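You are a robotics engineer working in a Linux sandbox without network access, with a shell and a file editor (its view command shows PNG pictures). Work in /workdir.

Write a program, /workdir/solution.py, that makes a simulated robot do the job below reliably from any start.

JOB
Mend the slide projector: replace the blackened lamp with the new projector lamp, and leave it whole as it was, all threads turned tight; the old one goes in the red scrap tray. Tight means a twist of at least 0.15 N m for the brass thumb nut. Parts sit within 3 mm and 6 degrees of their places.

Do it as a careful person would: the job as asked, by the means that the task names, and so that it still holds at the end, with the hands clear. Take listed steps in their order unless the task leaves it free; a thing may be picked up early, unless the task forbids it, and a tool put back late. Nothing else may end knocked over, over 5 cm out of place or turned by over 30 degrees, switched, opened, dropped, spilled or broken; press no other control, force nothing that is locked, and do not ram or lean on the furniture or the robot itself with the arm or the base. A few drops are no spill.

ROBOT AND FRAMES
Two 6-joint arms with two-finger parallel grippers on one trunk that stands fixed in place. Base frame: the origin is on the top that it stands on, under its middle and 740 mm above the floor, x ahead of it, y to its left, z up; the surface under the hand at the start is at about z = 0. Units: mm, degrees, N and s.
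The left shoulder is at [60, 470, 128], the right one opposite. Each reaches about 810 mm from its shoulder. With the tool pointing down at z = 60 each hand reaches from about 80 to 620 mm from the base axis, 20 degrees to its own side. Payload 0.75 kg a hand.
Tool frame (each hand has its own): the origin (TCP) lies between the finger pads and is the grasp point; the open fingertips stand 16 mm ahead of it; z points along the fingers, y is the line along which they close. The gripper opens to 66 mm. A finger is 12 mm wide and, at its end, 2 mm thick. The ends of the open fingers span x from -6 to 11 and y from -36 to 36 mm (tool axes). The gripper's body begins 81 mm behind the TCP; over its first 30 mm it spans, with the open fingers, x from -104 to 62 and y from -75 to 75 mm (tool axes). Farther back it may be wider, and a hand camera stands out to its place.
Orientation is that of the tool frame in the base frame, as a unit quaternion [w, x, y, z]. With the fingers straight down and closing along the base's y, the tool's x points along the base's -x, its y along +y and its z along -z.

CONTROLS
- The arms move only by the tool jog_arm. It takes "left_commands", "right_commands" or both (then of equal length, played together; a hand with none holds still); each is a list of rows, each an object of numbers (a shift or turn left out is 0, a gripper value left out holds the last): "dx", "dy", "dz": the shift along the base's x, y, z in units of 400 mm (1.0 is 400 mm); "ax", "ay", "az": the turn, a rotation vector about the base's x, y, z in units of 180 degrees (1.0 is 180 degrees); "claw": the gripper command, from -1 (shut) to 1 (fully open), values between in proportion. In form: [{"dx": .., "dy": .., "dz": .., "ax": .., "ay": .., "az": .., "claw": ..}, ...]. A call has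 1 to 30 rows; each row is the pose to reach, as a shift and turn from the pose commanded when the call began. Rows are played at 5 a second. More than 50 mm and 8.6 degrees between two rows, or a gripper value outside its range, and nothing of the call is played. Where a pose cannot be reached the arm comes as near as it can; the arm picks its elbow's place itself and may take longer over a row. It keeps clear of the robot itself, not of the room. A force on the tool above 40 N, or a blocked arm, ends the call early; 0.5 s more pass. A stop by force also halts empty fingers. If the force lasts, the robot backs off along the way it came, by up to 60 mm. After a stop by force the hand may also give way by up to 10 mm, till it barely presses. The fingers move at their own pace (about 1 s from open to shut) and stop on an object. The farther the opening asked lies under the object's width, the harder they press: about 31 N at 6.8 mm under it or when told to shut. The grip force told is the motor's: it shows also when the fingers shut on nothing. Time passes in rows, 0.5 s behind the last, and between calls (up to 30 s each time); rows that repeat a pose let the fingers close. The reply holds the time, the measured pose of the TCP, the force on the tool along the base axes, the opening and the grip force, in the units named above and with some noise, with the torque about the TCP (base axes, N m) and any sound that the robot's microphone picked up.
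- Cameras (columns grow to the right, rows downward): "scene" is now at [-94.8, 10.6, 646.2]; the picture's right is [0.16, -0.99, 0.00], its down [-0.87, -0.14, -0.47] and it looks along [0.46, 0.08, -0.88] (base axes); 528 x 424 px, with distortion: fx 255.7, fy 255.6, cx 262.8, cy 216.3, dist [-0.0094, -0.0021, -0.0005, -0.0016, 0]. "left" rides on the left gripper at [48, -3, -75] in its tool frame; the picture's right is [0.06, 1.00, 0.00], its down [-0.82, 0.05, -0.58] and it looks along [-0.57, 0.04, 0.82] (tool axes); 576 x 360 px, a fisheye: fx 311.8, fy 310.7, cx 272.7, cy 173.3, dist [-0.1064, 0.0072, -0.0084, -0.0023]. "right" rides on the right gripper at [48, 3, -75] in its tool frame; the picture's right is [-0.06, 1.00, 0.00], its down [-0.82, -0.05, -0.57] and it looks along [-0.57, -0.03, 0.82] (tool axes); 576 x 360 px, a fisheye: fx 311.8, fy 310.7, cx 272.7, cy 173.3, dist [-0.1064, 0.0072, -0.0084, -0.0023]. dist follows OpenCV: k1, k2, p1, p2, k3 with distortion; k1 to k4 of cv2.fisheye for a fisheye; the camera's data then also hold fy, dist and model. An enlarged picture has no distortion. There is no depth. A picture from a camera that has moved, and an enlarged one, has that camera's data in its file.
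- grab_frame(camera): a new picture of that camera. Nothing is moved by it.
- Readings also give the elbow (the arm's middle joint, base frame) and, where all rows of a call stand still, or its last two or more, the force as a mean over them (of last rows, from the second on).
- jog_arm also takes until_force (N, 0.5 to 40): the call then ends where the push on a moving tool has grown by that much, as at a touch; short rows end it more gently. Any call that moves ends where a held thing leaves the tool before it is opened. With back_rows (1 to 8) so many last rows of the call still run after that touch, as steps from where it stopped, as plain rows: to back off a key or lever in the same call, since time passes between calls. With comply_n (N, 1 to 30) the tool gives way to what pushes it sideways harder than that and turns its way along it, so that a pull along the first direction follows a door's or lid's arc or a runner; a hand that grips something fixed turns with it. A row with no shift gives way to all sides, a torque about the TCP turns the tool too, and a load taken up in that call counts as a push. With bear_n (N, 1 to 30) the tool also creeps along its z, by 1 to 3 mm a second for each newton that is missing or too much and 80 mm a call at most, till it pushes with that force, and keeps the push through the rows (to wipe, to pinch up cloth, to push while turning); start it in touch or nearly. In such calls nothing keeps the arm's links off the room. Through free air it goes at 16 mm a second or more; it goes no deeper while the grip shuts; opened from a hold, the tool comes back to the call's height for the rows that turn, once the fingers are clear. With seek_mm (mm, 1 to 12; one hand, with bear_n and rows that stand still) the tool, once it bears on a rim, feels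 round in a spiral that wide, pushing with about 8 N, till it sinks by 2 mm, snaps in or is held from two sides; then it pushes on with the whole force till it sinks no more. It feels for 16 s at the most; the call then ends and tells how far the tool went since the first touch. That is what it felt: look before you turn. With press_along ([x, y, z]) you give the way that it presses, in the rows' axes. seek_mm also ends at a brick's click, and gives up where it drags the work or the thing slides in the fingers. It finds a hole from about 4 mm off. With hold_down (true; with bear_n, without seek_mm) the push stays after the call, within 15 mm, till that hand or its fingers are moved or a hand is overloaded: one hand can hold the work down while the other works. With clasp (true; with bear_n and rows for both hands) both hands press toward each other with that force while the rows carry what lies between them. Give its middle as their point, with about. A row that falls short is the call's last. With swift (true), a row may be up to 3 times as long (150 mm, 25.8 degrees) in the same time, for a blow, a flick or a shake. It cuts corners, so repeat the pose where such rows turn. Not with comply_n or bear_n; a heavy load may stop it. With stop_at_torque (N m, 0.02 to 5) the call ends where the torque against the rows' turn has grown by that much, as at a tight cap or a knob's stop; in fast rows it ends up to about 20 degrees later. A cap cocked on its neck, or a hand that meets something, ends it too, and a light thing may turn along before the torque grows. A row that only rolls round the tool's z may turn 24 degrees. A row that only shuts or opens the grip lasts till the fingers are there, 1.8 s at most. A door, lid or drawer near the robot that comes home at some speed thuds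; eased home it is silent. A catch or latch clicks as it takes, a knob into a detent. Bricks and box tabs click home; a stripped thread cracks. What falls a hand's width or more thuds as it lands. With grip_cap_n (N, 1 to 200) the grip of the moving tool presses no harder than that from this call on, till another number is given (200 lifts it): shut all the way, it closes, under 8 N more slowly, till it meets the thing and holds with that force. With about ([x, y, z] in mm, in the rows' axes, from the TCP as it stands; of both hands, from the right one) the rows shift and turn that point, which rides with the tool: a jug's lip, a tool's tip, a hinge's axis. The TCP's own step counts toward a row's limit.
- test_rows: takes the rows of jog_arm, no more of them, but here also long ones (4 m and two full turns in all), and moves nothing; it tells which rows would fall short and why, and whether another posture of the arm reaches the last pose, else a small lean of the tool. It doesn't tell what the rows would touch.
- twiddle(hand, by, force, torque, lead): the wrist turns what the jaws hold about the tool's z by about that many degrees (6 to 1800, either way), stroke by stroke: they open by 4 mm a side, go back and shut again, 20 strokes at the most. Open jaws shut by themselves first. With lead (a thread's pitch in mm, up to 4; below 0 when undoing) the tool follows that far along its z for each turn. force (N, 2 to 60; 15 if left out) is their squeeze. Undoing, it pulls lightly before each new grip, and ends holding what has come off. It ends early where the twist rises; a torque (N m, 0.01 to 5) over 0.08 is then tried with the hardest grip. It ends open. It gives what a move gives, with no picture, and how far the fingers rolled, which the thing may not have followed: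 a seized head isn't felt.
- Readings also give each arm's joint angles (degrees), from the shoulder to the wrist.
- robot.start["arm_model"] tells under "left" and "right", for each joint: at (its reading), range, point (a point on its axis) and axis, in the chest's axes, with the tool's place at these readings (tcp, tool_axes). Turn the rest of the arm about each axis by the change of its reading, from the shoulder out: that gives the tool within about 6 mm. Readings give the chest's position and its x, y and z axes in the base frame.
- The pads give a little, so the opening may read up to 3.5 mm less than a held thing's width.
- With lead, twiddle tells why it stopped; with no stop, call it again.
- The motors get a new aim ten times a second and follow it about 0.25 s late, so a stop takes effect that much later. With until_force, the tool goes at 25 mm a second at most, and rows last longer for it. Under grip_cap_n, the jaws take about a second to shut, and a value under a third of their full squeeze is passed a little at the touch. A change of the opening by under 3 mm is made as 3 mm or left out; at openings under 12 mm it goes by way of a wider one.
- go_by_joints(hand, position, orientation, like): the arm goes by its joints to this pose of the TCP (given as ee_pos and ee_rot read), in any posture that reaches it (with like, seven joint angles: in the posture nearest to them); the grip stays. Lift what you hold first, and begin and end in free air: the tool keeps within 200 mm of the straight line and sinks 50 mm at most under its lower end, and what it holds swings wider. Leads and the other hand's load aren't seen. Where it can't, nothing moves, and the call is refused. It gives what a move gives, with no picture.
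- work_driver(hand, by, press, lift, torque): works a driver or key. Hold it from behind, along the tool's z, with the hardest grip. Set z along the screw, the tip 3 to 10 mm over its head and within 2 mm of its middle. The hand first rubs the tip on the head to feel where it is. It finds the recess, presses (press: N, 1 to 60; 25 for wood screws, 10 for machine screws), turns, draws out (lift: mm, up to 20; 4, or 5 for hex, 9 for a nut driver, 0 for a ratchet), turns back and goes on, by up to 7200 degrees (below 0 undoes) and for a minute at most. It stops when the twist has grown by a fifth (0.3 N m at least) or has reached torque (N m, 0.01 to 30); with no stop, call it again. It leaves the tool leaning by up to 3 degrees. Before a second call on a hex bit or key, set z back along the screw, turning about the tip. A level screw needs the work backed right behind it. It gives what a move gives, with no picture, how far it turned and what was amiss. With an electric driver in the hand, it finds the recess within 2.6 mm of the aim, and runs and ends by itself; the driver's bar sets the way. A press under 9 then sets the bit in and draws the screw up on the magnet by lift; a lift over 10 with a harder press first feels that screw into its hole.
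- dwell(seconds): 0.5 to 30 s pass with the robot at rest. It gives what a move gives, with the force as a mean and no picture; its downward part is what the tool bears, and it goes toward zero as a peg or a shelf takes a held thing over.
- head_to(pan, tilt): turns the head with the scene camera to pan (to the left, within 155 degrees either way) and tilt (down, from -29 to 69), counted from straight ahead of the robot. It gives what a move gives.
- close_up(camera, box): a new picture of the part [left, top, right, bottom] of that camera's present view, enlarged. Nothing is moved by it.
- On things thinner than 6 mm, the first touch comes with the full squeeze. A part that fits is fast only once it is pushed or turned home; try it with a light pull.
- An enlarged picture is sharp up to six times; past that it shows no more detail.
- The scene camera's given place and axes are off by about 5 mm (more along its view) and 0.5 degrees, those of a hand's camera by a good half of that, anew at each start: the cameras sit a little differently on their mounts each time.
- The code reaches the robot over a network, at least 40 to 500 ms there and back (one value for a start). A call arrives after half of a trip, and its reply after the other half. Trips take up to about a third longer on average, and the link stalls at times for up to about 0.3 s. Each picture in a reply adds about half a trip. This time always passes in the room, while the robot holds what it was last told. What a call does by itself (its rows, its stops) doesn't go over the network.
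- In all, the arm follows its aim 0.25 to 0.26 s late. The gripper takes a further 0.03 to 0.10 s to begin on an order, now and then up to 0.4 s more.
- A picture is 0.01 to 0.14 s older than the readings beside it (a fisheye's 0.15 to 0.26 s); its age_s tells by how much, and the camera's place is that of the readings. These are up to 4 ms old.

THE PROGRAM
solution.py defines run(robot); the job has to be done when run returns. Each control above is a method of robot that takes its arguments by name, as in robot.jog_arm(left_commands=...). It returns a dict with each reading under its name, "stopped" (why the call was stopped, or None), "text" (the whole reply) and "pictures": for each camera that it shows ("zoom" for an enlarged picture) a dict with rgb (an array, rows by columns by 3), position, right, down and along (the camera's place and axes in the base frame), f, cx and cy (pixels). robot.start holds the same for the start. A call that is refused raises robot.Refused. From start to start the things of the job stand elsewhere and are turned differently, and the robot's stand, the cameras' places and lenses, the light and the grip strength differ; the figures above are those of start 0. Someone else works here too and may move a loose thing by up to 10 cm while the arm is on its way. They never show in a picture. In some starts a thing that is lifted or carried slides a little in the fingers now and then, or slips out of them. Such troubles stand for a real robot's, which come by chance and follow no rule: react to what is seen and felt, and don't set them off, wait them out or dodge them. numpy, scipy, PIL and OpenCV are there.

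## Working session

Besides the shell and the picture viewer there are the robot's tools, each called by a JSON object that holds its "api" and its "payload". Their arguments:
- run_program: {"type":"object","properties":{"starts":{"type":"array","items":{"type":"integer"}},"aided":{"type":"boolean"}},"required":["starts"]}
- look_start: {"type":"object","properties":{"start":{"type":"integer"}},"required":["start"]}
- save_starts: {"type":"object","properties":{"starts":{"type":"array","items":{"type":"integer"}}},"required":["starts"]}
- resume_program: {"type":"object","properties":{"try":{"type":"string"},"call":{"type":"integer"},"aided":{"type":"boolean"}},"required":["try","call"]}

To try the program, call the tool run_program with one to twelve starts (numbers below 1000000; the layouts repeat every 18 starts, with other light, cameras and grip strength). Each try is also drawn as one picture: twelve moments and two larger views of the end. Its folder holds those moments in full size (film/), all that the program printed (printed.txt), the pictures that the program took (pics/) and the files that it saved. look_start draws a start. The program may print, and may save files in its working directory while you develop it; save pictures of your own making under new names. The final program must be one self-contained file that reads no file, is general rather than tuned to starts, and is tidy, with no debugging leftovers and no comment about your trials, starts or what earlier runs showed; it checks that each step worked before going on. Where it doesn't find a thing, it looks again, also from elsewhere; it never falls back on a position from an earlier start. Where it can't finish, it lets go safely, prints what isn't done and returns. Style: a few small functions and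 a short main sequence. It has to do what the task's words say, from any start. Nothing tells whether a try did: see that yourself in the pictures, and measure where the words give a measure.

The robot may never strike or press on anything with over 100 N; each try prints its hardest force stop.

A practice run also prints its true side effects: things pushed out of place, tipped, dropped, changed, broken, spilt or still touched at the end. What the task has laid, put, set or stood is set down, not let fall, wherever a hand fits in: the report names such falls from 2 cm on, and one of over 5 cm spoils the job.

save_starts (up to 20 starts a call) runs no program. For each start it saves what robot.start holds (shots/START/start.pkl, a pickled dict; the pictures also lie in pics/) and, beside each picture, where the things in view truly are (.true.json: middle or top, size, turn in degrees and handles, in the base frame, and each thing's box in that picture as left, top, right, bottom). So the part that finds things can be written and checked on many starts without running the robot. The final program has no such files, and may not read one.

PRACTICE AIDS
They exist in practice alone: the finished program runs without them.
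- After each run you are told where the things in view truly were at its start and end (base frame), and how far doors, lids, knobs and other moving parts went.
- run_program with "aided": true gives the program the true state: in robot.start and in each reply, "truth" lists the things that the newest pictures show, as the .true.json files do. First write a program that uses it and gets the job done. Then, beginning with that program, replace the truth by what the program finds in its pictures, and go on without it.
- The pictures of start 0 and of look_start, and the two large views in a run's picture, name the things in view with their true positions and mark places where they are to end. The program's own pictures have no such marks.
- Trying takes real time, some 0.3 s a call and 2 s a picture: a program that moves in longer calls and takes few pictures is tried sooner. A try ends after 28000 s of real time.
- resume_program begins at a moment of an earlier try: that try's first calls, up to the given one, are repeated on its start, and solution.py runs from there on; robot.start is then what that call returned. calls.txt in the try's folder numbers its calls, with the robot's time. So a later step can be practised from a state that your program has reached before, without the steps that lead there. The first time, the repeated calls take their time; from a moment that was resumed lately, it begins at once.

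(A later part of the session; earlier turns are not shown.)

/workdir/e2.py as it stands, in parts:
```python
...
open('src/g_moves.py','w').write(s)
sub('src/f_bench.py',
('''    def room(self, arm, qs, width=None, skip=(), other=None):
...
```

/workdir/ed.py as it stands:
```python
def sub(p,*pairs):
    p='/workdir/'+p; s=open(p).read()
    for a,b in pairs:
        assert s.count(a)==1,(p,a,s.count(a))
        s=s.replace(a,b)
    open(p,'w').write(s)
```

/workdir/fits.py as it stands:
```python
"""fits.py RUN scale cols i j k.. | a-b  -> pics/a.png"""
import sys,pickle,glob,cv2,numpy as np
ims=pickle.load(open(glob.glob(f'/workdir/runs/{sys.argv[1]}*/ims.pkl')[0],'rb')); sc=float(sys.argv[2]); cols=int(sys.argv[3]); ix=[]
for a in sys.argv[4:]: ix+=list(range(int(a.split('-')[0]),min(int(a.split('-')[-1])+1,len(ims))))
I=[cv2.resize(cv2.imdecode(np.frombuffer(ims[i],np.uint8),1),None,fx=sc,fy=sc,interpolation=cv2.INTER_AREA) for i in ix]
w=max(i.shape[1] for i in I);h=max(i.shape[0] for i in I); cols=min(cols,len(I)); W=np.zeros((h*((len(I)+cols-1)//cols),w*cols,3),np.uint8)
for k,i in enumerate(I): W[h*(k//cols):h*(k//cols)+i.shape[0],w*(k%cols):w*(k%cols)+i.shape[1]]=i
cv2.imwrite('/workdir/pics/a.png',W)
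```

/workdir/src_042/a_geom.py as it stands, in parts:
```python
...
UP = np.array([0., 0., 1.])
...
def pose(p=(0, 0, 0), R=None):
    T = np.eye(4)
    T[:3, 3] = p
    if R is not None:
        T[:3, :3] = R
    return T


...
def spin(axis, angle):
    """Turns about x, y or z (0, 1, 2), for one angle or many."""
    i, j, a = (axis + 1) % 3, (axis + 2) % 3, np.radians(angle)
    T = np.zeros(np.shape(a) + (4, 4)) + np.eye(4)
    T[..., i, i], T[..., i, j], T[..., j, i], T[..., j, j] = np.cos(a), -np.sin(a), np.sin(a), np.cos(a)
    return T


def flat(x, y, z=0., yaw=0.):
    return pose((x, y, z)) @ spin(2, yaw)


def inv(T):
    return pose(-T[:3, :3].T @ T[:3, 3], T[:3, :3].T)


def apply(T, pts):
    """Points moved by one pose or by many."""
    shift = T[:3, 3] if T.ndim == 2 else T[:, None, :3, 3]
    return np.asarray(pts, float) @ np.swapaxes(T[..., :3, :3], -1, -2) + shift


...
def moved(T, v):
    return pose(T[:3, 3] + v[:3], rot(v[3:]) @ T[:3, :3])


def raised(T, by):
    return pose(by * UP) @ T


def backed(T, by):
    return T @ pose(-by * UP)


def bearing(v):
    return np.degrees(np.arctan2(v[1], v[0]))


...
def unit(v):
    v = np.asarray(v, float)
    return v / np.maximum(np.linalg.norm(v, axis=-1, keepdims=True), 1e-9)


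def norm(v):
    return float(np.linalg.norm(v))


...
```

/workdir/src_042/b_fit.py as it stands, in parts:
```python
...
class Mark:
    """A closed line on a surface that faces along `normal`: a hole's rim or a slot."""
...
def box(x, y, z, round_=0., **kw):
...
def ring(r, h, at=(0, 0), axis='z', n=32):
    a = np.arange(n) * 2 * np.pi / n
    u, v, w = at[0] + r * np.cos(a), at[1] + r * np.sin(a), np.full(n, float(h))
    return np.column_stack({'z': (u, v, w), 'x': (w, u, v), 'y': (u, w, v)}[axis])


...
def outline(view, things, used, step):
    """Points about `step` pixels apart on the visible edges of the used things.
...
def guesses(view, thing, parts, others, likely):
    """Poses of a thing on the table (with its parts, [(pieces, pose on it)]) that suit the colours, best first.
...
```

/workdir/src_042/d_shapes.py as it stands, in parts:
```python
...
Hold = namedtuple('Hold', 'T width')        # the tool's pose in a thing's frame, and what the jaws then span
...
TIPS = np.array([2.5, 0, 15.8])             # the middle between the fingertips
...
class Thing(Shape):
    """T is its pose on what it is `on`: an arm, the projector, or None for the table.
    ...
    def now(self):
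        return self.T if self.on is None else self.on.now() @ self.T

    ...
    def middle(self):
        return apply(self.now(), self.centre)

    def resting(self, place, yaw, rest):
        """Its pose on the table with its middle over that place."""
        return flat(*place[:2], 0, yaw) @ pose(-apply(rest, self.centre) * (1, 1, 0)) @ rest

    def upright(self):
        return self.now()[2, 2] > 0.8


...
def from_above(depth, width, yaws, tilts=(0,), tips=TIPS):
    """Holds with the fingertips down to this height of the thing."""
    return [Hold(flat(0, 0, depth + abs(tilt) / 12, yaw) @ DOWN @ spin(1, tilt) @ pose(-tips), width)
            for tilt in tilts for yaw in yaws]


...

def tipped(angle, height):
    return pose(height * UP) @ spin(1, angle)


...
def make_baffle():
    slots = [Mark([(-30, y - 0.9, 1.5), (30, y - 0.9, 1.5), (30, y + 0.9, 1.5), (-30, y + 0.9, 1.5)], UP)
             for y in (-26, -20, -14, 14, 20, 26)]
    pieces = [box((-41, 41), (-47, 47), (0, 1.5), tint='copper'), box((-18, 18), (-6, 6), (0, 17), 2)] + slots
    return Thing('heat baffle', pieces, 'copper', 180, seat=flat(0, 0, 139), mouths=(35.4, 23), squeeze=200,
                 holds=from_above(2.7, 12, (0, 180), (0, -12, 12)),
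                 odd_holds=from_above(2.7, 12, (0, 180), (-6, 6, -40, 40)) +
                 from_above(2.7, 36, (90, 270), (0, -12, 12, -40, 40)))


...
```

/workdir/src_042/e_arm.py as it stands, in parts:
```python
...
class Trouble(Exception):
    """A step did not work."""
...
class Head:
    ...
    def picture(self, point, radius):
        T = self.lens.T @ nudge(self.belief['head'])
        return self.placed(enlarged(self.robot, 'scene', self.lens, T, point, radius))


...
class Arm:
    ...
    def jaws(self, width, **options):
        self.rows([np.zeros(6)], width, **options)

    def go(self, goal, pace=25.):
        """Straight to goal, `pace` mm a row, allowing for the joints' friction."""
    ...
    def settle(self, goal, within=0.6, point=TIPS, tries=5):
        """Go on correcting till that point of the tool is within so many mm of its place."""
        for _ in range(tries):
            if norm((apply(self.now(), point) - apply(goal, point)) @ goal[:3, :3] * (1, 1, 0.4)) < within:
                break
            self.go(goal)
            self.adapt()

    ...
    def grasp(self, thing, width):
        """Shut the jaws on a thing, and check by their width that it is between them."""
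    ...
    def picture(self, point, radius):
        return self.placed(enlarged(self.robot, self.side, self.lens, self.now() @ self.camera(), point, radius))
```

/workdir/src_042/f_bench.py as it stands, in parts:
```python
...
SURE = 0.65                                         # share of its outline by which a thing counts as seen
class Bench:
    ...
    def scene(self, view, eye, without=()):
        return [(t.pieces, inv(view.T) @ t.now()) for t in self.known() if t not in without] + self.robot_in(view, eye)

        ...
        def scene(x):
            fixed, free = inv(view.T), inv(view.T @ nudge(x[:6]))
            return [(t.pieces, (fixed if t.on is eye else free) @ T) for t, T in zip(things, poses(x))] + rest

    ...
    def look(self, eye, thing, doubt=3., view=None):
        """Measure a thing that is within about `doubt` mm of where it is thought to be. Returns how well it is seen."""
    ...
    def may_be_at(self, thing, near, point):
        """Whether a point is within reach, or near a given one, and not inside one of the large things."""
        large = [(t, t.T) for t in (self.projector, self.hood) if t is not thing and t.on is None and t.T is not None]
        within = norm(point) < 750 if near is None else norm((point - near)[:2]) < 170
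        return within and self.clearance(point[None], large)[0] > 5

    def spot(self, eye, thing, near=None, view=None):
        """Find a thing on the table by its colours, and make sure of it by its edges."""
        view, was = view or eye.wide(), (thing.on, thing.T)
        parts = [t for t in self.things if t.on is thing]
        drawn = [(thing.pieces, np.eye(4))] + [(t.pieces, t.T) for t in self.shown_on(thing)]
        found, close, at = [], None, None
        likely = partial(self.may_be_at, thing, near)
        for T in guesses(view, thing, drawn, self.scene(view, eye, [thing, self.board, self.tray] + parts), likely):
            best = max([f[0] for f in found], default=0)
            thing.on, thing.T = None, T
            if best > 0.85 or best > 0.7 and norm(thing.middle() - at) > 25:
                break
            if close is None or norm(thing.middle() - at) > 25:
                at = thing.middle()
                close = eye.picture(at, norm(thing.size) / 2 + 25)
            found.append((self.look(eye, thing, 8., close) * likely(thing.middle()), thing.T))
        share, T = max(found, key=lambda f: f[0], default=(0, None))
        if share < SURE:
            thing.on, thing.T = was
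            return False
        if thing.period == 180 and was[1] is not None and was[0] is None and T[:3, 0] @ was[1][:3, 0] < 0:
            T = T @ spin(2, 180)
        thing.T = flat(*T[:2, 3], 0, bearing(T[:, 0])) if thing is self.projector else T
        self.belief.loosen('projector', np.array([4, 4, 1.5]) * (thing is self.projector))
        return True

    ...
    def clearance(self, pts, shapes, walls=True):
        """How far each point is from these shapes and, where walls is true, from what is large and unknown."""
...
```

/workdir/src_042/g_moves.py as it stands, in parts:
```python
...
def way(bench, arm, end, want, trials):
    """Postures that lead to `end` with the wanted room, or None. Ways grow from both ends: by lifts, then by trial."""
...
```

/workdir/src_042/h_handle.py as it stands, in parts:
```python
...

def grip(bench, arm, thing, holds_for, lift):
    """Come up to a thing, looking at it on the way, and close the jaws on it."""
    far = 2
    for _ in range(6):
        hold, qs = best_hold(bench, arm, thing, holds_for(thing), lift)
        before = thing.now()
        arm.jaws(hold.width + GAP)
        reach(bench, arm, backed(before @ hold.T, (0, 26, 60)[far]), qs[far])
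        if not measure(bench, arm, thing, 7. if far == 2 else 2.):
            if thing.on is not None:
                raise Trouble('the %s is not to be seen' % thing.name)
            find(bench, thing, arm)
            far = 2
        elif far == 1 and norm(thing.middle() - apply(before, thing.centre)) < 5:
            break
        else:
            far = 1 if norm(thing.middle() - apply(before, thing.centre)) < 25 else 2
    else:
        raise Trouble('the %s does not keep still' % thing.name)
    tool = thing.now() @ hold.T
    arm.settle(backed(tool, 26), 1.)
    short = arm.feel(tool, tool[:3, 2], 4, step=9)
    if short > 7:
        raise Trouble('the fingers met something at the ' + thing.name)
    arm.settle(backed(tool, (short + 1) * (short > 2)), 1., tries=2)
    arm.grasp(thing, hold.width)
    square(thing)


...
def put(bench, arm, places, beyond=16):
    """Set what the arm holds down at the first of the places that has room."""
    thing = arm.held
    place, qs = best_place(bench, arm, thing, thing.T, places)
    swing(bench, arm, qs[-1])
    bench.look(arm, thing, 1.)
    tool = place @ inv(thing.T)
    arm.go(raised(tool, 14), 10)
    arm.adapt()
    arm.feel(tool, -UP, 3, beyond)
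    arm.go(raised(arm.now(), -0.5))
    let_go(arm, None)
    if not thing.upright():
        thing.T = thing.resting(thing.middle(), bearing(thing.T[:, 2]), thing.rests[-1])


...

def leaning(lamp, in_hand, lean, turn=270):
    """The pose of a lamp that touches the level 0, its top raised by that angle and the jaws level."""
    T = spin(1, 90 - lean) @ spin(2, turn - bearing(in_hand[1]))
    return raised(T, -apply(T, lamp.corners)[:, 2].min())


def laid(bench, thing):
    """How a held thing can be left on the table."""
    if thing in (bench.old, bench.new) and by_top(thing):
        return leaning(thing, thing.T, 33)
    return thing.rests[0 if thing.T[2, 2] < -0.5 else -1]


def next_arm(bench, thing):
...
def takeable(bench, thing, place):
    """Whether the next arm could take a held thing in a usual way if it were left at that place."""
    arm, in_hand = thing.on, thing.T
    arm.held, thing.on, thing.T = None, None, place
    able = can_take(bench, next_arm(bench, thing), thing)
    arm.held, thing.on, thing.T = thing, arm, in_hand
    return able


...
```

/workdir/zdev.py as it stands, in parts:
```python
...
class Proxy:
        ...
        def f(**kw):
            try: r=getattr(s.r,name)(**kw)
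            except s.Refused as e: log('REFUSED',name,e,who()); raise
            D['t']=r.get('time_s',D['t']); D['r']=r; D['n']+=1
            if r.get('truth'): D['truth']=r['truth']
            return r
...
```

```bash
cd /workdir && cat mk.py zdev.py off.py mkdrop.sh xdrop.py sum.sh | head -220
```

```text
"""mk.py [key=value ...] [from=RUN:STEP] [x=extra.py] -> solution.py with the development wrapper;  mk.py final"""
import sys,glob,pickle,base64,zlib
src=''.join(open(f).read() for f in sorted(glob.glob('/workdir/src/[a-y]_*.py')))
if sys.argv[1:]==['final']: open('/workdir/solution.py','w').write(src); sys.exit()
opt={}; extra=''
for a in sys.argv[1:]:
    k,v=a.split('=')
    if k=='from':
        run,step=v.split(':'); n,st=pickle.load(open(glob.glob(f'/workdir/runs/{run}*/states.pkl')[0],'rb'))[int(step)]
        opt.update(state=base64.b64encode(zlib.compress(pickle.dumps(st))).decode(),first=int(step)+1,calls=n); print('resume',glob.glob(f'/workdir/runs/{run}*')[0],'call',n)
    elif k=='x': extra=open(v).read()
    else: opt[k]=int(v)
open('/workdir/solution.py','w').write(src+extra+'\nOPT=%r\n'%opt+open('/workdir/zdev.py').read())


# ================= development wrapper (not part of the final program)
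import pickle, builtins, base64, zlib, sys, time, traceback, os
np.set_printoptions(precision=2,suppress=True,linewidth=250)
LOG=open('log.txt','w'); D=dict(t=0,b=None,n=0,truth=None,fits=[],cpu=0)
_print=builtins.print
def log(*a): _print(*a,file=LOG,flush=True)
def print(*a): log('PRINT',*a,'<'.join(f.name for f in traceback.extract_tb(sys.exc_info()[2])[:0:-1] if f.name not in('call','w_sight','w_look'))); _print(*a)
def who(k=2):
    f=sys._getframe(k); n=[]
    while f and len(n)<3:
        c=f.f_code.co_name
        if c not in('note_call','by_joints','<lambda>','<listcomp>','<genexpr>','rows','call','attempt','run','w_fit','w_sight','w_look'): n.append(c)
        f=f.f_back
    return '<'.join(n)
class Proxy:
    def __init__(s,r,start): s.r=r; s.start=start; s.Refused=r.Refused
    def __getattr__(s,name):
        def f(**kw):
            try: r=getattr(s.r,name)(**kw)
            except s.Refused as e: log('REFUSED',name,e,who()); raise
            D['t']=r.get('time_s',D['t']); D['r']=r; D['n']+=1
            if r.get('truth'): D['truth']=r['truth']
            return r
        return f
_call=Arm.call
def call(a,name,aim,**kw):
    q0=a.q; n=D['n']
    try: return _call(a,name,aim,**kw)
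    finally:
        if D['n']>n: note_call(a,name,q0)
        else: log('   from',q0.round(0),'to',np.round(kw.get('like',0)))
def note_call(a,name,q0):
    out=D['r']['stopped']; D.setdefault('q',[]).append((a.side,who(),q0,a.q,a.aimed(),a.lag(a.q,a.load(),a.slid),a.slid,a.load())); r=D['r']; h=a.side; b=D['b']; T=a.now()
    if b.projector.T is not None and norm((T[:3,3]-b.projector.T[:3,3])[:2])<75: T=inv(b.projector.T)@T; tag='P'
    else: tag='B'
    extra=[l for l in r['text'].split('\n') if l and not l.startswith(('left_','right_','chest','head','time_s','left joints','right joints','truth'))]
    log(f"{r['time_s']:.1f} {h[0]} {who()} {tag}{T[:3,3].round(1)} ln{np.degrees(T[:2,2]).round(1)} j6 {a.q[5]:.0f} lag{gap(a.read,a.aim)[[0,1,2,5]].round(1) if name=='jog_arm' else ''} F{r[h+'_force']} Mz{r[h+'_ft_torque'][2]} w{a.width}/{r[h+'_finger_force']}",out or '',extra or '')
Arm.call=call
def overlay(view,things,used):
    im=view.rgb.copy(); rows=outline(view,things,used,6)
    if len(rows):
        cols=[(255,0,255),(255,255,0),(0,255,255),(255,60,60),(80,255,80),(255,255,255)]
        for r,p in zip(rows,view.pixels(placed(rows,[T for _,T in things]))): cv2.circle(im,(int(p[0]*16),int(p[1]*16)),12,cols[int(r[0])%6],-1,cv2.LINE_AA,4)
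    return im
def keep(view,things,used,text):
    k=len(D['fits']); D['fits'].append(0)
    if OPT.get('pics',1):
        im=overlay(view,things,used); cv2.putText(im,f'{k} '+text,(4,16),0,.55,(255,255,0),2); D.setdefault('ims',[]).append(cv2.imencode('.jpg',im[...,::-1],[1,85])[1].tobytes())
    return k
def tr(t):
    key={'projector':'slide','hood':'hood','heat baffle':'baffle','chimney':'chimney','new lamp':'new','old lamp':'blackened','scrap tray':'tray','lamp board':'board','thumb nut':'nut'}[t.name]
    c=[np.array(x['centre'])-t.middle() for x in D['truth'] or [] if key in x['name'] and 'centre' in x]
    return ('err',min(c,key=norm).round(1),'tilt',[x.get('tilt') for x in D['truth'] if key in x['name']]) if c else ''
_fit=Bench.fit
def w_fit(b,view,eye,loose,*a,**k):
    t0=time.process_time(); out=_fit(b,view,eye,loose,*a,**k); fit,share,poses=out; names=[t.name for t in loose]
    n=keep(view,fit.scene(fit.x),range(len(loose)),f'{names[0]} {share:.2f}')
    if OPT.get('raw'): D.setdefault('raw',{})[n]=dict(view={k:v for k,v in view.__dict__.items() if k not in('tones','hues','pose')},eye=eye.side,state=state(b,False))
    x=fit.x.reshape(-1,6)
    log(f"  FIT{n} {eye.side[0]} {who()} {share:.2f} n{len(fit.off)} {time.process_time()-t0:.1f}s",'cam '+str(x[0].round(1)) if norm(x[0])>.02 else '',*[f"| {t.name} {fit.share(i,2):.2f} {x[i+1].round(1)}" for i,t in enumerate(loose) if norm(x[i+1])>.02])
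    return out
Bench.fit=w_fit
_look=Bench.look
def w_look(b,eye,t,*a,**k):
    s=_look(b,eye,t,*a,**k); log('   ->',t.name,t.middle().round(1),'axis',t.now()[:3,2].round(2),'yaw',round(bearing(t.now()[:,0])),*(('inhand',apply(inv(t.T),TIPS).round(1),inv(t.T)[:3,2].round(3)) if isinstance(t.on,Arm) else ()),*tr(t)); return s
Bench.look=w_look
_sf=Bench.sight_fingers
def w_sf(b,arm):
    F=[]; oi=Fit.__init__
    def init(f,*a,**k): oi(f,*a,**k); F.append(f)
    Fit.__init__=init
    try: _sf(b,arm)
    finally: Fit.__init__=oi
    f=max(F,key=lambda f:f.share(px=2)); n=''; log(f'  FIT{n} fingers',[round(g.share(px=2),2) for g in F],f.x,np.sqrt(np.diag(f.cov)))
Bench.sight_fingers=w_sf
_cal=calibrate
def calibrate(b,arm): _cal(b,arm); x=b.belief[arm.side]; log('CAL',arm.side,x[:6],x[24:30],x[30:],b.projector.T[:2,3],bearing(b.projector.T[:,0]),*tr(b.hood))
_mis=misfit
def misfit(b,arm,p): r=_mis(b,arm,p); log('MISFIT',p.name,np.round(r,1),gap(p.seat,p.T),*tr(p)); return r
_tg=tighten
def tighten(*a): r=_tg(*a); log('TIGHTEN',round(r,3)); return r
SH=[FINGERS[-1],FINGERS[1],HAND,FOREARM,UPPER_ARM]
def bare(v): return {k:(x if k!='rgb' else None) for k,x in v.__dict__.items() if k not in('tones','hues','pose')}
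def state(b,full=True):
    ids=b.things+b.arms; ix=lambda o:None if o is None else ids.index(o)
    st=dict(x=b.belief.x.copy(),things=[(ix(t.on),t.T) for t in b.things],main=ix(getattr(b,'main',None)),
      arms=[dict({n:getattr(a,n) for n in('mount','aim','span','q','read','width')},held=ix(a.held),lagm=(a.lag.gains.copy(),a.lag.cov.copy())) for a in b.arms])
    if full:
        s=b.robot.start; start={k:v for k,v in s.items() if k not in('pictures','truth')}; start['pictures']={k:dict(p,rgb=np.zeros(p['rgb'].shape[:2]+(0,),np.uint8)) for k,p in s['pictures'].items()}
        st.update(start=start,cov=b.belief.cov.copy(),holds=[[tuple(h) for h in t.holds] for t in (b.hood,b.baffle)],maps=(None if b.bare is None else np.float16(b.bare),None if b.bare is None else np.float16(b.to_wall)),reserved=[(SH.index(s),T) for s,T in b.reserved],head=bare(b.head.lens),
          extra={k:v for k,v in b.__dict__.items() if isinstance(v,(int,float,bool))})
    return st
def restore(b,st):
    ids=b.things+b.arms; ob=lambda i:None if i is None else ids[i]
    b.belief.x=st['x']; b.main=ob(st['main'])
    for t,(o,T) in zip(b.things,st['things']): t.on,t.T=ob(o),T
    for a,d in zip(b.arms,st['arms']): a.__dict__.update(d); a.held=ob(d['held']); a.lag.gains,a.lag.cov=d.get('lagm',(a.lag.gains,a.lag.cov))
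    if 'cov' in st:
        b.belief.cov=st['cov']; b.bare,b.to_wall=(np.float64(m) for m in st['maps']); b.reserved=[(SH[i],T) for i,T in st['reserved']]; b.head.lens.__dict__.update(st['head']); b.__dict__.update(st['extra'])
        for t,h in zip((b.hood,b.baffle),st['holds']): t.holds=[Hold(*x) for x in h]
def flush():
    pickle.dump(D.get('ims',[]),open('ims.pkl','wb'))
    pickle.dump(D.get('q',[]),open('q.pkl','wb'))
    if 'raw' in D: pickle.dump(D['raw'],open('raw.pkl','wb'))
_steps=steps_of; _Bench=Bench; _attempt=attempt; _run=run
def attempt(b,step,things,*a):
    i=D['i']=D['i']+1; log(f'===== STEP {i}',step.__name__,[getattr(t,'name','') for t in things],'t',D['t'],'cpu',round(time.process_time()))
    try: ok=_attempt(b,step,things,*a,**({'tries':OPT['tries']} if 'tries' in OPT and not a else {}))
    except BaseException: log(traceback.format_exc()); raise
    finally: flush()
    b.robot.dwell(seconds=.5) if OPT.get('mark',0) else None
    D.setdefault('states',{})[i]=(D['n'],state(b)); pickle.dump(D['states'],open('states.pkl','wb')); log('CHECKPOINT',i,'calls',D['n'],ok); return ok
def run(robot):
    global Bench,steps_of
    st=pickle.loads(zlib.decompress(base64.b64decode(OPT['state']))) if 'state' in OPT else None
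    if not st: pickle.dump({k:v for k,v in robot.start.items() if k!='truth'},open('start.pkl','wb'))
    first=OPT.get('first',0); D['i']=first-1; D['n']=OPT.get('calls',0)
    def make(r):
        b=D['b']=_Bench(r)
        if st: restore(b,st)
        return b
    Bench=make; steps_of=lambda b:_steps(b)[first:OPT.get('last',99)+1]
    try: _run(Proxy(robot,st['start'] if st else robot.start))
    finally: flush(); log('END t',D['t'],'cpu',round(time.process_time()))
"""offline helpers: rebuild a bench from a run"""
from dev import *
OPT={}
import builtins,base64,zlib,traceback
_src=open('/workdir/zdev.py').read()
exec(_src[_src.index('SH=[FINGERS'):_src.index('def flush')])
class Dummy:
    Refused=KeyError
    def __init__(s,start): s.start=start
def rundir(run): return glob.glob(f'/workdir/runs/{run}*')[0]
def start_of(run):
    n=int(rundir(run).split('start')[1]); p=f'/workdir/shots/{n}/start.pkl'
    if os.path.exists(p): return pickle.load(open(p,'rb'))
    st=pickle.load(open(rundir(run)+'/start.pkl','rb')); return st
def rawbench(run,n,raw={}):
    if run not in raw: raw[run]=pickle.load(open(rundir(run)+'/raw.pkl','rb'))
    r=raw[run][n]; b=Bench(Dummy(start_of(run))); restore(b,r['state'])
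    v=View.__new__(View); v.__dict__=dict(r['view'])
    eye={'head':b.head,'left':b.arms[0],'right':b.arms[1]}[r['eye']]
    return b,v,eye
def scatter(pts,title='',ylim=None,W=420,H=300):
    """pts: (x,y,rgb,size)"""
    im=np.full((H,W,3),255,np.uint8); xs=np.array([p[0] for p in pts]); ys=np.array([p[1] for p in pts])
    x0,x1=xs.min()-1e-3,xs.max()+1e-3; y0,y1=ylim or (ys.min()-1e-3,ys.max()+1e-3)
    P=lambda x,y:(int(35+(x-x0)/(x1-x0)*(W-45)),int(H-18-(y-y0)/(y1-y0)*(H-30)))
    for y in np.linspace(y0,y1,9): cv2.line(im,P(x0,y),P(x1,y),(220,220,220)); cv2.putText(im,f'{y:.2f}',(0,P(x0,y)[1]+3),0,.33,(0,0,0))
    for x in np.linspace(x0,x1,5): cv2.putText(im,f'{x:.0f}',(P(x,y0)[0]-12,H-4),0,.35,(0,0,0))
    for x,y,c,s in pts: cv2.circle(im,P(x,y),s,c,-1 if s<4 else 1,cv2.LINE_AA)
    cv2.putText(im,title,(40,12),0,.45,(0,0,0)); return im
#!/bin/bash
# mkdrop.sh RUN_start seed "things"
(echo; echo "OPT_SEED=$2; OPT_THINGS='$3'"; cat xdrop.py) > /tmp/xd.py; python3 mk.py raw=1 tries=1 from=$1:6 x=/tmp/xd.py

RNG = np.random.default_rng(OPT_SEED)
def truth_of(bench, thing):
    r = bench.robot.grab_frame(camera='scene')
    key = {'heat baffle':'baffle','new lamp':'new','old lamp':'blackened','thumb nut':'nut'}.get(thing.name, thing.name)
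    return [(x['centre'], x['yaw'], x['tilt']) for x in r['truth'] if key in x['name']]
def drop_now(bench, arm, toward):
    v = unit(toward * (1, 1, 0)) * RNG.uniform(5, 30)
    rows = [dict(dx=v[0] * i / 400, dy=v[1] * i / 400, claw=(arm.width + 8) / 33 - 1 if i > 1 else -1) for i in (1, 2, 3)]
    thing = arm.release(None); at = thing.middle()
    r = bench.robot.jog_arm(**{arm.side + '_commands': rows})
    arm.take_in(r); arm.aim = moved(arm.aim, np.r_[3 * v, 0, 0, 0])
    arm.jaws(0)
    log('DROP', thing.name, at.round(), 'v', v.round(), [l for l in r['text'].split('\n') if 'heard' in l])
    thing.T = moved(thing.T, np.r_[3 * v, 0, 0, 0])
    lose(thing)
def drop_test(bench, thing, state):
    arm = bench.main
    rest(bench, bench.other(arm))
    if state:
        log('TRUTH', thing.name, truth_of(bench, thing), 'believed', thing.middle().round(), thing.now()[:3, 2].round(2))
    fetch(bench, thing)
    if not state:
        state.append(1)
        q = arm.posture(seat_pose(bench, thing, 0 if thing.period else bearing(thing.holds[0].T[:, 1]) - bearing(thing.T[1]), CLEAR - thing.seat[2, 3]))
        for f in RNG.uniform(0.25, 0.75, 30):
            mid = arm.q + (q - arm.q) * f + LIFTS[0]
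            if bench.room(arm, mid) > 10: break
        swing(bench, arm, mid)
        drop_now(bench, arm, bench.projector.now()[:3, 3] - thing.middle())
    if thing is bench.new:
        put_on(bench, thing)
    else:
        park(bench, arm)
    log('TESTOK', thing.name)
def guarded(bench, thing):
    if not attempt(bench, drop_test, (thing, []), 4):
        with suppress(Exception): draw_back(bench)
        log('TESTFAIL', thing.name, truth_of(bench, thing)); thing.lost = False
        give_up(bench)
_so = steps_of
def steps_of(b): return _so(b)[:7] + [('p', guarded, (eval('b.' + n),)) for n in OPT_THINGS.split()]
#!/bin/bash
# sum.sh RUN : one-screen summary of each start
for d in /workdir/runs/$1*; do python3 - $d <<'PY'
import sys,re
d=sys.argv[1]; L=open(d+'/log.txt').read().split('\n'); step=0; out=[]; tw=[]; last={}; worst=0
for l in L:
    if l.startswith('====='): step=l.split()[2]
```

```bash
cd /workdir && sed -n '/STEP 9/,$p' runs/042_start300013/log.txt | cut -c1-190 | head -50; sed -n 196,210p runs/042_start300013/calls.txt | cut -c1-160; grep -n "CHECKPOINT" runs/042_start300013/log.txt
```

```text
===== STEP 9 put_on ['heat baffle'] t 532.0 cpu 42
533.8 l swing<swing<rest P[-14.9 -42.3 264.2] ln[0.3 0.9] j6 -0 lag F[-0.5, 0.0, -3.3] Mz-0.01 w58.4/0.2  
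535.8 l swing<swing<rest B[204.7 466.8 389.2] ln[ 5.6 -1.6] j6 0 lag F[1.2, -1.4, 2.6] Mz0.11 w58.4/0.1  
536.9 l swing<swing<rest B[290.3 466.6 342.4] ln[ 5.7 -1.8] j6 0 lag F[1.0, 1.2, 3.2] Mz-0.03 w58.4/0.0  
537.9 r jaws<grip<pick B[ 276.  -476.7  344.8] ln[ 3.3 -2.2] j6 0 lag[-0.9 -0.3  3.5  0. ] F[1.6, 1.1, 1.6] Mz-0.03 w50.4/0.1  
541.0 r swing<swing<reach B[  91.  -269.9   65.4] ln[36.1 -7.8] j6 38 lag F[-0.4, 1.3, 2.0] Mz-0.12 w50.4/0.1  
  FIT73 r look<measure<grip 0.96 n150 0.0s  | heat baffle 0.96 [ 2.3  1.6 -3.6  0.3  0.1 -0.1]
   -> heat baffle [ 144.  -277.8    8.3] axis [-0.   -0.01  1.  ] yaw -102 err [-44.  313.8   0.7] tilt [180]
PRINT Trouble: there is no room to take the heat baffle choose<best_hold<grip<pick<pick_up<fetch<put_on
542.4 r jaws<back_off<recover B[  91.1 -269.7   65.1] ln[36.1 -7.7] j6 39 lag[-0.   0.5  0.7  0.5] F[0.4, 1.5, 0.9] Mz-0.13 w60.4/0.0  
543.9 r go<back_off<recover B[  69.5 -266.7   89. ] ln[36.3 -7.6] j6 39 lag[-2.7  6.1  7.7  0.4] F[0.6, -0.3, -4.3] Mz-0.02 w60.4/0.1  
547.0 r swing<swing<rest B[ 277.3 -477.9  345.5] ln[ 3.8 -2.4] j6 -0 lag F[0.4, 0.5, -3.6] Mz0.06 w60.4/0.1  
549.8 r swing<swing<peer B[  74.9 -279.9  131.2] ln[0.2 0.4] j6 -79 lag F[1.2, 3.4, 1.0] Mz0.09 w60.4/0.0  
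  FIT74 r look<check<look_over 0.85 n65 0.1s  | heat baffle 0.86 [ 2.4  2.7  0.6 -0.1  0.   0.5]
   -> heat baffle [ 146.4 -275.1    9. ] axis [-0. -0.  1.] yaw -102 err [-46.4 311.1   0. ] tilt [180]
551.1 r swing<swing<peer B[  76.6 -280.   130.3] ln[ 0.2 -0.2] j6 -79 lag F[-0.8, -4.0, -4.7] Mz-0.05 w60.4/0.1  
  FIT75 r look<check<look_over 0.84 n67 0.1s  | heat baffle 0.85 [ 0.6  0.7  0.4 -0.  -0.2  0. ]
   -> heat baffle [ 147.  -274.3    9.4] axis [-0.01 -0.    1.  ] yaw -102 err [-47.  310.3  -0.4] tilt [180]
552.9 r jaws<grip<pick B[  77.  -279.8  130.7] ln[ 0.1 -0.4] j6 -78 lag[ 1.1  5.1  5.4 -0.2] F[-1.0, -3.0, -2.5] Mz0.07 w50.0/0.0  
555.3 r swing<swing<reach B[  96.9 -264.8   63. ] ln[36.4 -7.3] j6 38 lag F[0.0, 1.7, 1.2] Mz-0.13 w50.0/0.2  
  FIT76 r look<measure<grip 0.94 n164 0.0s  | heat baffle 0.95 [-2.6 -0.5 -1.   0.2 -0.5 -0.2]
   -> heat baffle [ 144.5 -274.9    8.4] axis [-0.02 -0.01  1.  ] yaw -102 err [-44.5 310.9   0.6] tilt [180]
PRINT Trouble: there is no room to take the heat baffle choose<best_hold<grip<pick<pick_up<fetch<put_on
556.8 r jaws<back_off<recover B[  97.1 -265.2   61.9] ln[36.6 -7.4] j6 39 lag[-0.1  1.1  1.6  0.4] F[0.7, -1.5, 1.1] Mz0.04 w60.0/0.1  
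558.2 r go<back_off<recover B[  76.  -259.6   87.5] ln[36.8 -7.8] j6 40 lag[-3.6  3.5  5.6  0.5] F[1.8, -1.3, -3.3] Mz-0.01 w60.0/0.1  
561.4 r swing<swing<rest B[ 278.9 -477.5  345. ] ln[ 3.3 -2.2] j6 0 lag F[0.6, 0.1, -4.0] Mz0.08 w60.0/0.0  
564.1 r swing<swing<peer B[  76.5 -277.9  132.1] ln[ 0.1 -0. ] j6 -78 lag F[0.5, 3.7, 1.6] Mz0.13 w60.0/0.0  
  FIT77 r look<check<look_over 0.86 n64 0.0s  | heat baffle 0.86 [ 1.7 -0.2  0.2  0.   0.   0.3]
   -> heat baffle [ 146.2 -275.     8.6] axis [-0.02 -0.01  1.  ] yaw -101 err [-46.2 311.    0.4] tilt [180]
565.4 r swing<swing<peer B[  76.8 -277.8  131.6] ln[-0.1  0.1] j6 -78 lag F[-0.8, 0.4, 0.1] Mz0.0 w60.0/0.0  
  FIT78 r look<check<look_over 0.86 n65 0.0s  | heat baffle 0.86 [ 0.5  0.3  0.4 -0.  -0.1  0. ]
   -> heat baffle [ 146.7 -274.7    8.9] axis [-0.02 -0.01  1.  ] yaw -101 err [-46.7 310.7   0.1] tilt [180]
566.8 r swing<swing<peer B[  77.1 -277.8  131.7] ln[-0.1  0.1] j6 -78 lag F[-1.1, -1.2, 0.8] Mz-0.08 w60.0/0.1  
  FIT79 r look<check<look_over 0.88 n65 0.0s  | heat baffle 0.88 [ 0.1  0.  -0.1  0.  -0.   0.1]
   -> heat baffle [ 146.7 -274.7    8.8] axis [-0.02 -0.01  1.  ] yaw -101 err [-46.7 310.7   0.2] tilt [180]
568.0 r swing<swing<peer B[  77.2 -277.7  131.8] ln[-0.1  0.1] j6 -78 lag F[-0.8, -1.6, 0.2] Mz-0.09 w60.0/0.1  
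  FIT80 r look<check<look_over 0.83 n66 0.1s  | heat baffle 0.85 [-0.1  0.  -0.   0.  -0.1  0. ]
   -> heat baffle [ 146.6 -274.7    8.8] axis [-0.02 -0.01  1.  ] yaw -101 err [-46.6 310.7   0.2] tilt [180]
569.4 r swing<swing<peer B[  77.2 -277.6  131.9] ln[-0.1  0.1] j6 -78 lag F[-0.7, -1.3, -0.4] Mz-0.06 w60.0/0.1  
  FIT81 r look<check<look_over 0.83 n66 0.1s  | heat baffle 0.85 [-0.   0.  -0.1 -0.   0.  -0. ]
   -> heat baffle [ 146.6 -274.7    8.7] axis [-0.02 -0.01  1.  ] yaw -101 err [-46.6 310.7   0.3] tilt [180]
570.8 r swing<swing<peer B[  77.3 -277.5  131.9] ln[-0.1  0.1] j6 -78 lag F[-0.4, -0.4, -0.6] Mz-0.03 w60.0/0.0  
  FIT82 r look<check<look_over 0.85 n65 0.1s  | heat baffle 0.86 [-0.  -0.2 -0.1 -0.1 -0.1 -0. ]
   -> heat baffle [ 146.6 -274.8    8.6] axis [-0.02 -0.    1.  ] yaw -101 err [-46.6 310.8   0.4] tilt [180]
572.2 r swing<swing<peer B[  77.3 -277.4  132. ] ln[-0.1  0.2] j6 -78 lag F[-2.6, -0.9, -0.1] Mz-0.05 w60.0/0.1  
  FIT83 r look<check<look_over 0.85 n65 0.1s  | heat baffle 0.86 [-0.1 -0.1 -0.  -0.  -0.   0. ]
   -> heat baffle [ 146.5 -274.9    8.6] axis [-0.02 -0.    1.  ] yaw -101 err [-46.5 310.9   0.4] tilt [180]
573.5 r swing<swing<peer B[  77.3 -277.3  132. ] ln[-0.1  0.2] j6 -78 lag F[-0.2, 0.7, -0.6] Mz-0.04 w60.0/0.1  
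  FIT84 r look<check<look_over 0.85 n66 0.1s  | heat baffle 0.86 [ 0.4  0.1 -0.3  0.1  0.1  0. ]
   -> heat baffle [ 146.9 -274.8    8.4] axis [-0.02 -0.01  1.  ] yaw -101 err [-46.9 310.8   0.6] tilt [180]
196 291.4 s jog_arm
197 292.2 s jog_arm
198 293.1 s jog_arm
199 294.5 s jog_arm
200 294.6 s close_up
201 309.6 s go_by_joints
202 311.3 s jog_arm
203 312.7 s jog_arm
204 315.0 s go_by_joints
205 315.2 s grab_frame
206 315.4 s close_up
207 320.1 s grab_frame
208 320.3 s close_up
209 327.0 s go_by_joints
210 327.1 s grab_frame
45:CHECKPOINT 0 calls 37 True
102:CHECKPOINT 1 calls 89 True
164:CHECKPOINT 2 calls 146 True
204:CHECKPOINT 3 calls 181 True
250:CHECKPOINT 4 calls 211 True
284:CHECKPOINT 5 calls 239 True
331:CHECKPOINT 6 calls 279 True
407:CHECKPOINT 7 calls 342 True
464:CHECKPOINT 8 calls 392 True
608:CHECKPOINT 9 calls 489 False
611:CHECKPOINT 10 calls 490 True
```

```bash
cd /workdir && sed -n '/STEP 4/,/STEP 5/p' runs/042_start300013/log.txt | cut -c1-200 | tail -32; python3 fits.py 042_start300013 0.6 4 30 31 32 33 34 35 36 37
```

```text
291.4 l go<lift_out<pick P[  1.8   1.6 163.8] ln[ 0.  -0.1] j6 -68 lag[ 3.1 -0.3 21.7  0.3] F[-0.2, -2.5, -4.0] Mz-0.06 w11.3/32.8  
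292.2 l go<settle<lift_out P[  1.9   1.6 164.1] ln[-0.2  0. ] j6 -68 lag[ 0.2 -2.1 21.4 -0.1] F[1.2, -2.4, -3.4] Mz-0.08 w11.3/32.7  
293.1 l go<settle<lift_out P[  2.    1.1 164.7] ln[-0.2  0. ] j6 -68 lag[ 0.4 -2.5 22.  -0.1] F[0.0, 0.2, -4.7] Mz-0.05 w11.3/33.4  
294.5 l go<lift_out<pick P[  2.    2.  203.6] ln[-0.4  0.1] j6 -68 lag[-0.3 -2.2 10.2 -0.2] F[-3.9, 6.9, -5.8] Mz-0.01 w11.3/32.9  
  FIT31 l look<lift_out<pick 0.98 n465 0.1s  | heat baffle 0.99 [ 0.2  1.3 -2.6 -0.1  0.1 -0.4]
   -> heat baffle [301.5  65.9 195.9] axis [ 0. -0.  1.] yaw -130 inhand [0.2 0.2 0.5] [-0.  0. -1.] err [-0.5  3.1 -2.9] tilt [0]
309.6 l swing<swing<put B[170.4  53.8 215.7] ln[0.1 0.8] j6 -13 lag F[1.5, 7.1, -3.8] Mz0.0 w0.0/22.8 stopped (left hand): the held thing left the tool; the commanded pose is now the measured one ['st
PRINT Trouble: the heat baffle is not where it should be lose<by_joints<swing<swing<put<park<take_off
311.3 l jaws<back_off<recover B[173.9  52.8 215.3] ln[0.3 0.6] j6 -14 lag[-2.7  0.8 10.5  0.3] F[1.4, -4.6, 2.9] Mz-0.02 w30.0/0.0  
312.7 l go<back_off<recover B[174.6  49.9 248.2] ln[0.2 1. ] j6 -15 lag[-2.4  0.7 10.4  0.7] F[-2.1, 6.7, -3.6] Mz0.04 w30.0/0.0  
315.0 l swing<swing<rest B[288.  465.5 343.2] ln[ 5.4 -1.6] j6 0 lag F[3.0, 0.0, 4.2] Mz-0.03 w30.0/0.0  
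  FIT32 h look<spot<find 0.36 n660 1.2s  | heat baffle 0.36 [-4.8 -1.2 14.7 -0.3 -1.  -1. ]
   -> heat baffle [104.2  35.9   8.5] axis [0. 0. 1.] yaw 48 err [-4.2  1.1  0.5] tilt [180]
  FIT33 h look<spot<find 0.21 n650 1.1s  | heat baffle 0.21 [-2.2  8.   0.7  0.1 -0.4 -6.8]
   -> heat baffle [104.2  35.9   8.5] axis [0. 0. 1.] yaw 144 err [-4.2  1.1  0.5] tilt [180]
  FIT34 h look<spot<find 0.09 n513 1.1s  | heat baffle 0.12 [-27.7 -18.4  -1.3  -0.1  -0.1   0.3]
   -> heat baffle [104.2  35.9   8.5] axis [0. 0. 1.] yaw 96 err [-4.2  1.1  0.5] tilt [180]
  FIT35 h look<spot<find 0.08 n559 1.2s  | heat baffle 0.12 [-14.  -25.2  -0.7  -0.   -0.2  -3.8]
   -> heat baffle [104.2  35.9   8.5] axis [0. 0. 1.] yaw 0 err [-4.2  1.1  0.5] tilt [180]
  FIT36 h look<spot<find 0.36 n660 1.1s  | heat baffle 0.36 [-4.7 -1.2 14.7 -0.3 -1.  -1. ]
   -> heat baffle [104.2  35.9   8.5] axis [0. 0. 1.] yaw 48 err [-4.2  1.1  0.5] tilt [180]
  FIT37 h look<spot<find 0.21 n651 1.0s  | heat baffle 0.21 [-2.1  8.   0.4  0.1 -0.3 -6.8]
   -> heat baffle [104.2  35.9   8.5] axis [0. 0. 1.] yaw 144 err [-4.2  1.1  0.5] tilt [180]
  FIT38 h look<spot<find 0.10 n513 1.0s  | heat baffle 0.12 [-27.  -17.   -1.5  -0.2  -0.1  -2.6]
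   -> heat baffle [104.2  35.9   8.5] axis [0. 0. 1.] yaw 96 err [-4.2  1.1  0.5] tilt [180]
  FIT39 h look<spot<find 0.08 n620 1.1s  | heat baffle 0.11 [-10.9 -24.9   0.1  -0.2  -0.3  -1.2]
   -> heat baffle [104.2  35.9   8.5] axis [0. 0. 1.] yaw 0 err [-4.2  1.1  0.5] tilt [180]
327.0 l swing<swing<peer B[139.  155.7 179.2] ln[0.1 0.1] j6 4 lag F[-0.2, -0.4, 3.4] Mz-0.02 w30.0/0.1  
  FIT40 l look<spot<find 0.80 n40 0.1s  | heat baffle 0.85 [ 2.9 -5.3  3.4  0.1 -0.4 -6. ]
   -> heat baffle [ 141.8 -279.4   11.9] axis [-0.01 -0.    1.  ] yaw 78 err [-41.8 316.4  -2.9] tilt [180]
CHECKPOINT 4 calls 211 True
===== STEP 5 take_off ['chimney'] t 327.0 cpu 32
```

View /workdir/pics/a.png

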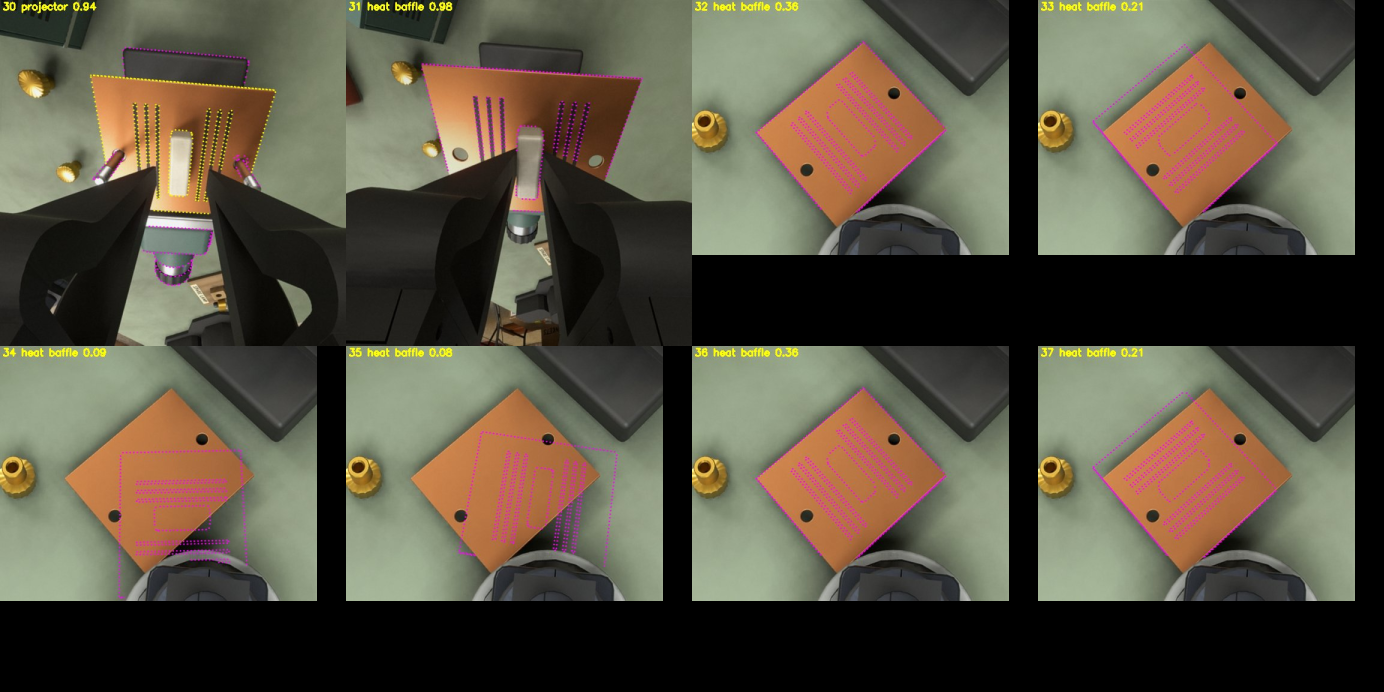

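```bash
cd /workdir && cat > /tmp/e1.py <<'EOF'
from ed import sub
sub('src/d_shapes.py',
('''    def upright(self):
        return self.now()[2, 2] > 0.8
''','''    def settled(self, T):
        """How it comes to lie if it is let go on the table in that pose."""
        rest = min(self.rests, key=lambda r: abs(r[2, 2] - T[2, 2]))
        axis = 0 if rest[2, 2] > 0.5 else 2
        return T if T[2, 2] > 0.95 else self.resting(apply(T, self.centre), bearing(T[:, axis]), rest)

    def upright(self):
        return self.now()[2, 2] > 0.8
'''),
('''def tipped(angle, height):''','''def under_edge(half, yaws):
    """Slanting holds on a plate that lies upside down, with one finger under the edge that is `half` from its middle."""
    return [Hold(spin(2, yaw) @ pose((20 - half, 0, 3)) @ spin(1, 50) @ spin(2, flip) @ pose(-TIPS), 11)
            for yaw in yaws for flip in (90, -90)]


def tipped(angle, height):'''),
('''    pieces = [box((-41, 41), (-47, 47), (0, 1.5), tint='copper'), box((-18, 18), (-6, 6), (0, 17), 2)] + slots
    return Thing('heat baffle', pieces, 'copper', 180, seat=flat(0, 0, 139), mouths=(35.4, 23), squeeze=200,
                 holds=from_above(2.7, 12, (0, 180), (0, -12, 12)),
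''','''    holes = [Mark(ring(3.7, 0, (0, y)), -UP) for y in (-38, 38)]
    pieces = [box((-41, 41), (-47, 47), (0, 1.5), tint='copper'), box((-18, 18), (-6, 6), (0.5, 17), 2)]
    return Thing('heat baffle', pieces + slots + holes, 'copper', 180, (np.eye(4), tipped(180, 17)),
                 seat=flat(0, 0, 139), mouths=(35.4, 23), squeeze=200, holds=from_above(2.7, 12, (0, 180), (0, -12, 12)),
                 side_holds=under_edge(41, (0, 180)) + under_edge(47, (90, 270)),
'''))
sub('src/f_bench.py',
('''        large = [(t, t.T) for t in (self.projector, self.hood) if t is not thing and t.on is None and t.T is not None]
        within = norm(point) < 750 if near is None else norm((point - near)[:2]) < 170
        return within and self.clearance(point[None], large)[0] > 5
''','''        large = [self.projector, self.hood] + [self.board, self.tray] * (thing.period > 0)
        shapes = [(t, t.T) for t in large if t is not thing and t.on is None and t.T is not None]
        within = norm(point) < 750 if near is None else norm((point - near)[:2]) < 170
        return within and self.clearance(np.array([[*point[:2], 4]]), shapes)[0] > 5
'''),
('''        found, close, at = [], None, None
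        likely = partial(self.may_be_at, thing, near)
        for T in guesses(view, thing, drawn, self.scene(view, eye, [thing, self.board, self.tray] + parts), likely):
            best = max([f[0] for f in found], default=0)
            thing.on, thing.T = None, T
            if best > 0.85 or best > 0.7 and norm(thing.middle() - at) > 25:
                break
            if close is None or norm(thing.middle() - at) > 25:
                at = thing.middle()
                close = eye.picture(at, norm(thing.size) / 2 + 25)
            found.append((self.look(eye, thing, 8., close) * likely(thing.middle()), thing.T))
        share, T = max(found, key=lambda f: f[0], default=(0, None))
        if share < SURE:
            thing.on, thing.T = was
            return False
''','''        found, close, at, best = [], None, None, 0
        likely = partial(self.may_be_at, thing, near)
        for T in guesses(view, thing, drawn, self.scene(view, eye, [thing, self.board, self.tray] + parts), likely):
            thing.on, thing.T = None, T
            elsewhere = close is None or norm(thing.middle() - at) > 25
            if best > 0.7 and elsewhere or best > 0.85 and len(thing.rests) == 1:
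                continue
            if elsewhere:
                at = thing.middle()
                close = eye.picture(at, norm(thing.size) / 2 + 25)
            share = self.look(eye, thing, 8., close)
            if share > SURE and likely(thing.middle()):
                length = len(outline(close, [(thing.pieces, inv(close.T) @ thing.T)], [0], 5))
                found, best = found + [((share - 0.5) * length, thing.T)], max(best, share)
        if not found:
            thing.on, thing.T = was
            return False
        _, T = max(found, key=lambda f: f[0])
'''))
sub('src/h_handle.py',
('''def grip(bench, arm, thing, holds_for, lift):
    """Come up to a thing, looking at it on the way, and close the jaws on it."""
''','''def approach(bench, arm, thing, holds_for, lift):
    """Come up to a thing, looking at it on the way. Returns the hold to take it by."""
'''),
('''            break
        else:
            far = 1 if norm(thing.middle() - apply(before, thing.centre)) < 25 else 2
    else:
        raise Trouble('the %s does not keep still' % thing.name)
    tool = thing.now() @ hold.T
    arm.settle(backed(tool, 26), 1.)
''','''            arm.settle(backed(thing.now() @ hold.T, 26), 1.)
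            return hold
        else:
            far = 1 if norm(thing.middle() - apply(before, thing.centre)) < 25 else 2
    raise Trouble('the %s does not keep still' % thing.name)


def scoop(arm, plate, hold):
    """Slide a finger under a plate that lies on its handle; in the rising jaws it tips up into line with them."""
    tool, tips = plate.now() @ hold.T, hold.T @ pose(TIPS)
    arm.settle(pose(-22 * unit(tool[:3, 2] * (1, 1, 0))) @ tool, 1.)
    arm.go(tool, 4)
    arm.jaws(0, grip_cap_n=plate.squeeze)
    arm.go(raised(tool, 50), 4)
    arm.grasp(plate, 1.5)
    plate.T = pose(TIPS) @ inv(moved(tips, np.r_[0, 0, 0.75 - tips[2, 3], 40 * unit(np.cross(UP, tips[:3, 2]))]))


def grip(bench, arm, thing, holds_for, lift):
    hold = approach(bench, arm, thing, holds_for, lift)
    if thing is bench.baffle and not thing.upright():
        return scoop(arm, thing, hold)
    tool = thing.now() @ hold.T
'''),
('''    if not thing.upright():
        thing.T = thing.resting(thing.middle(), bearing(thing.T[:, 2]), thing.rests[-1])
''','''    thing.T = thing.settled(thing.T)
'''),
('''def leaning(lamp, in_hand, lean, turn=270):
    """The pose of a lamp that touches the level 0, its top raised by that angle and the jaws level."""
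    T = spin(1, 90 - lean) @ spin(2, turn - bearing(in_hand[1]))
    return raised(T, -apply(T, lamp.corners)[:, 2].min())
''','''def touching(thing, T):
    """That pose, raised or lowered till the thing touches the level 0."""
    return raised(T, -apply(T, thing.corners)[:, 2].min())


def leaning(lamp, in_hand, lean, turn=270):
    """The pose of a lamp that touches the level 0, its top raised by that angle and the jaws level."""
    return touching(lamp, spin(1, 90 - lean) @ spin(2, turn - bearing(in_hand[1])))
'''),
('''        return leaning(thing, thing.T, 33)
''','''        return leaning(thing, thing.T, 33)
    if thing is bench.baffle and thing.T[2, 2] > -0.5:
        return touching(thing, spin(1, 32) @ spin(2, -bearing(thing.T[2])))
'''),
('''    arm.held, thing.on, thing.T = None, None, place
''','''    arm.held, thing.on, thing.T = None, None, thing.settled(place)
'''))
EOF
python3 /tmp/e1.py && cat dev.py | head -20 && ls runs/042_start300013/pics | sed -n 1,200p | grep -n "20[5-9]\|21[01]"
```

```text
import json,pickle,glob,os,sys,time
from PIL import Image
for _f in sorted(glob.glob('/workdir/src/[a-y]_*.py')): exec(compile(open(_f).read(),_f,'exec'))
np.set_printoptions(precision=2,suppress=True,linewidth=200)
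def loadpic(path):
    path=path.replace('.png','')
    d=json.load(open(path+'.json')); d['rgb']=np.array(Image.open(path+'.png').convert('RGB'))
    return View(d)
def crop(im,box,scale,grid=20):
    if isinstance(im,str): im=np.array(Image.open(im).convert('RGB'))
    l,t,r,b=box
    c=cv2.resize(im[t:b,l:r],None,fx=scale,fy=scale,interpolation=cv2.INTER_CUBIC)
    if grid:
      for x in range((l//grid+1)*grid,r,grid):
        X=int((x-l+.5)*scale); cv2.line(c,(X,0),(X,8),(255,255,0),1); cv2.putText(c,str(x),(X-10,20),0,.35,(255,255,0))
      for y in range((t//grid+1)*grid,b,grid):
        Y=int((y-t+.5)*scale); cv2.line(c,(0,Y),(8,Y),(255,255,0),1); cv2.putText(c,str(y),(10,Y+4),0,.35,(255,255,0))
    return c
def overlay(view,things,scale=1.5,step=4,gain=1.0,used=None):
    im=cv2.resize(np.clip(view.rgb*gain,0,255).astype(np.uint8),None,fx=scale,fy=scale,interpolation=cv2.INTER_CUBIC)
```

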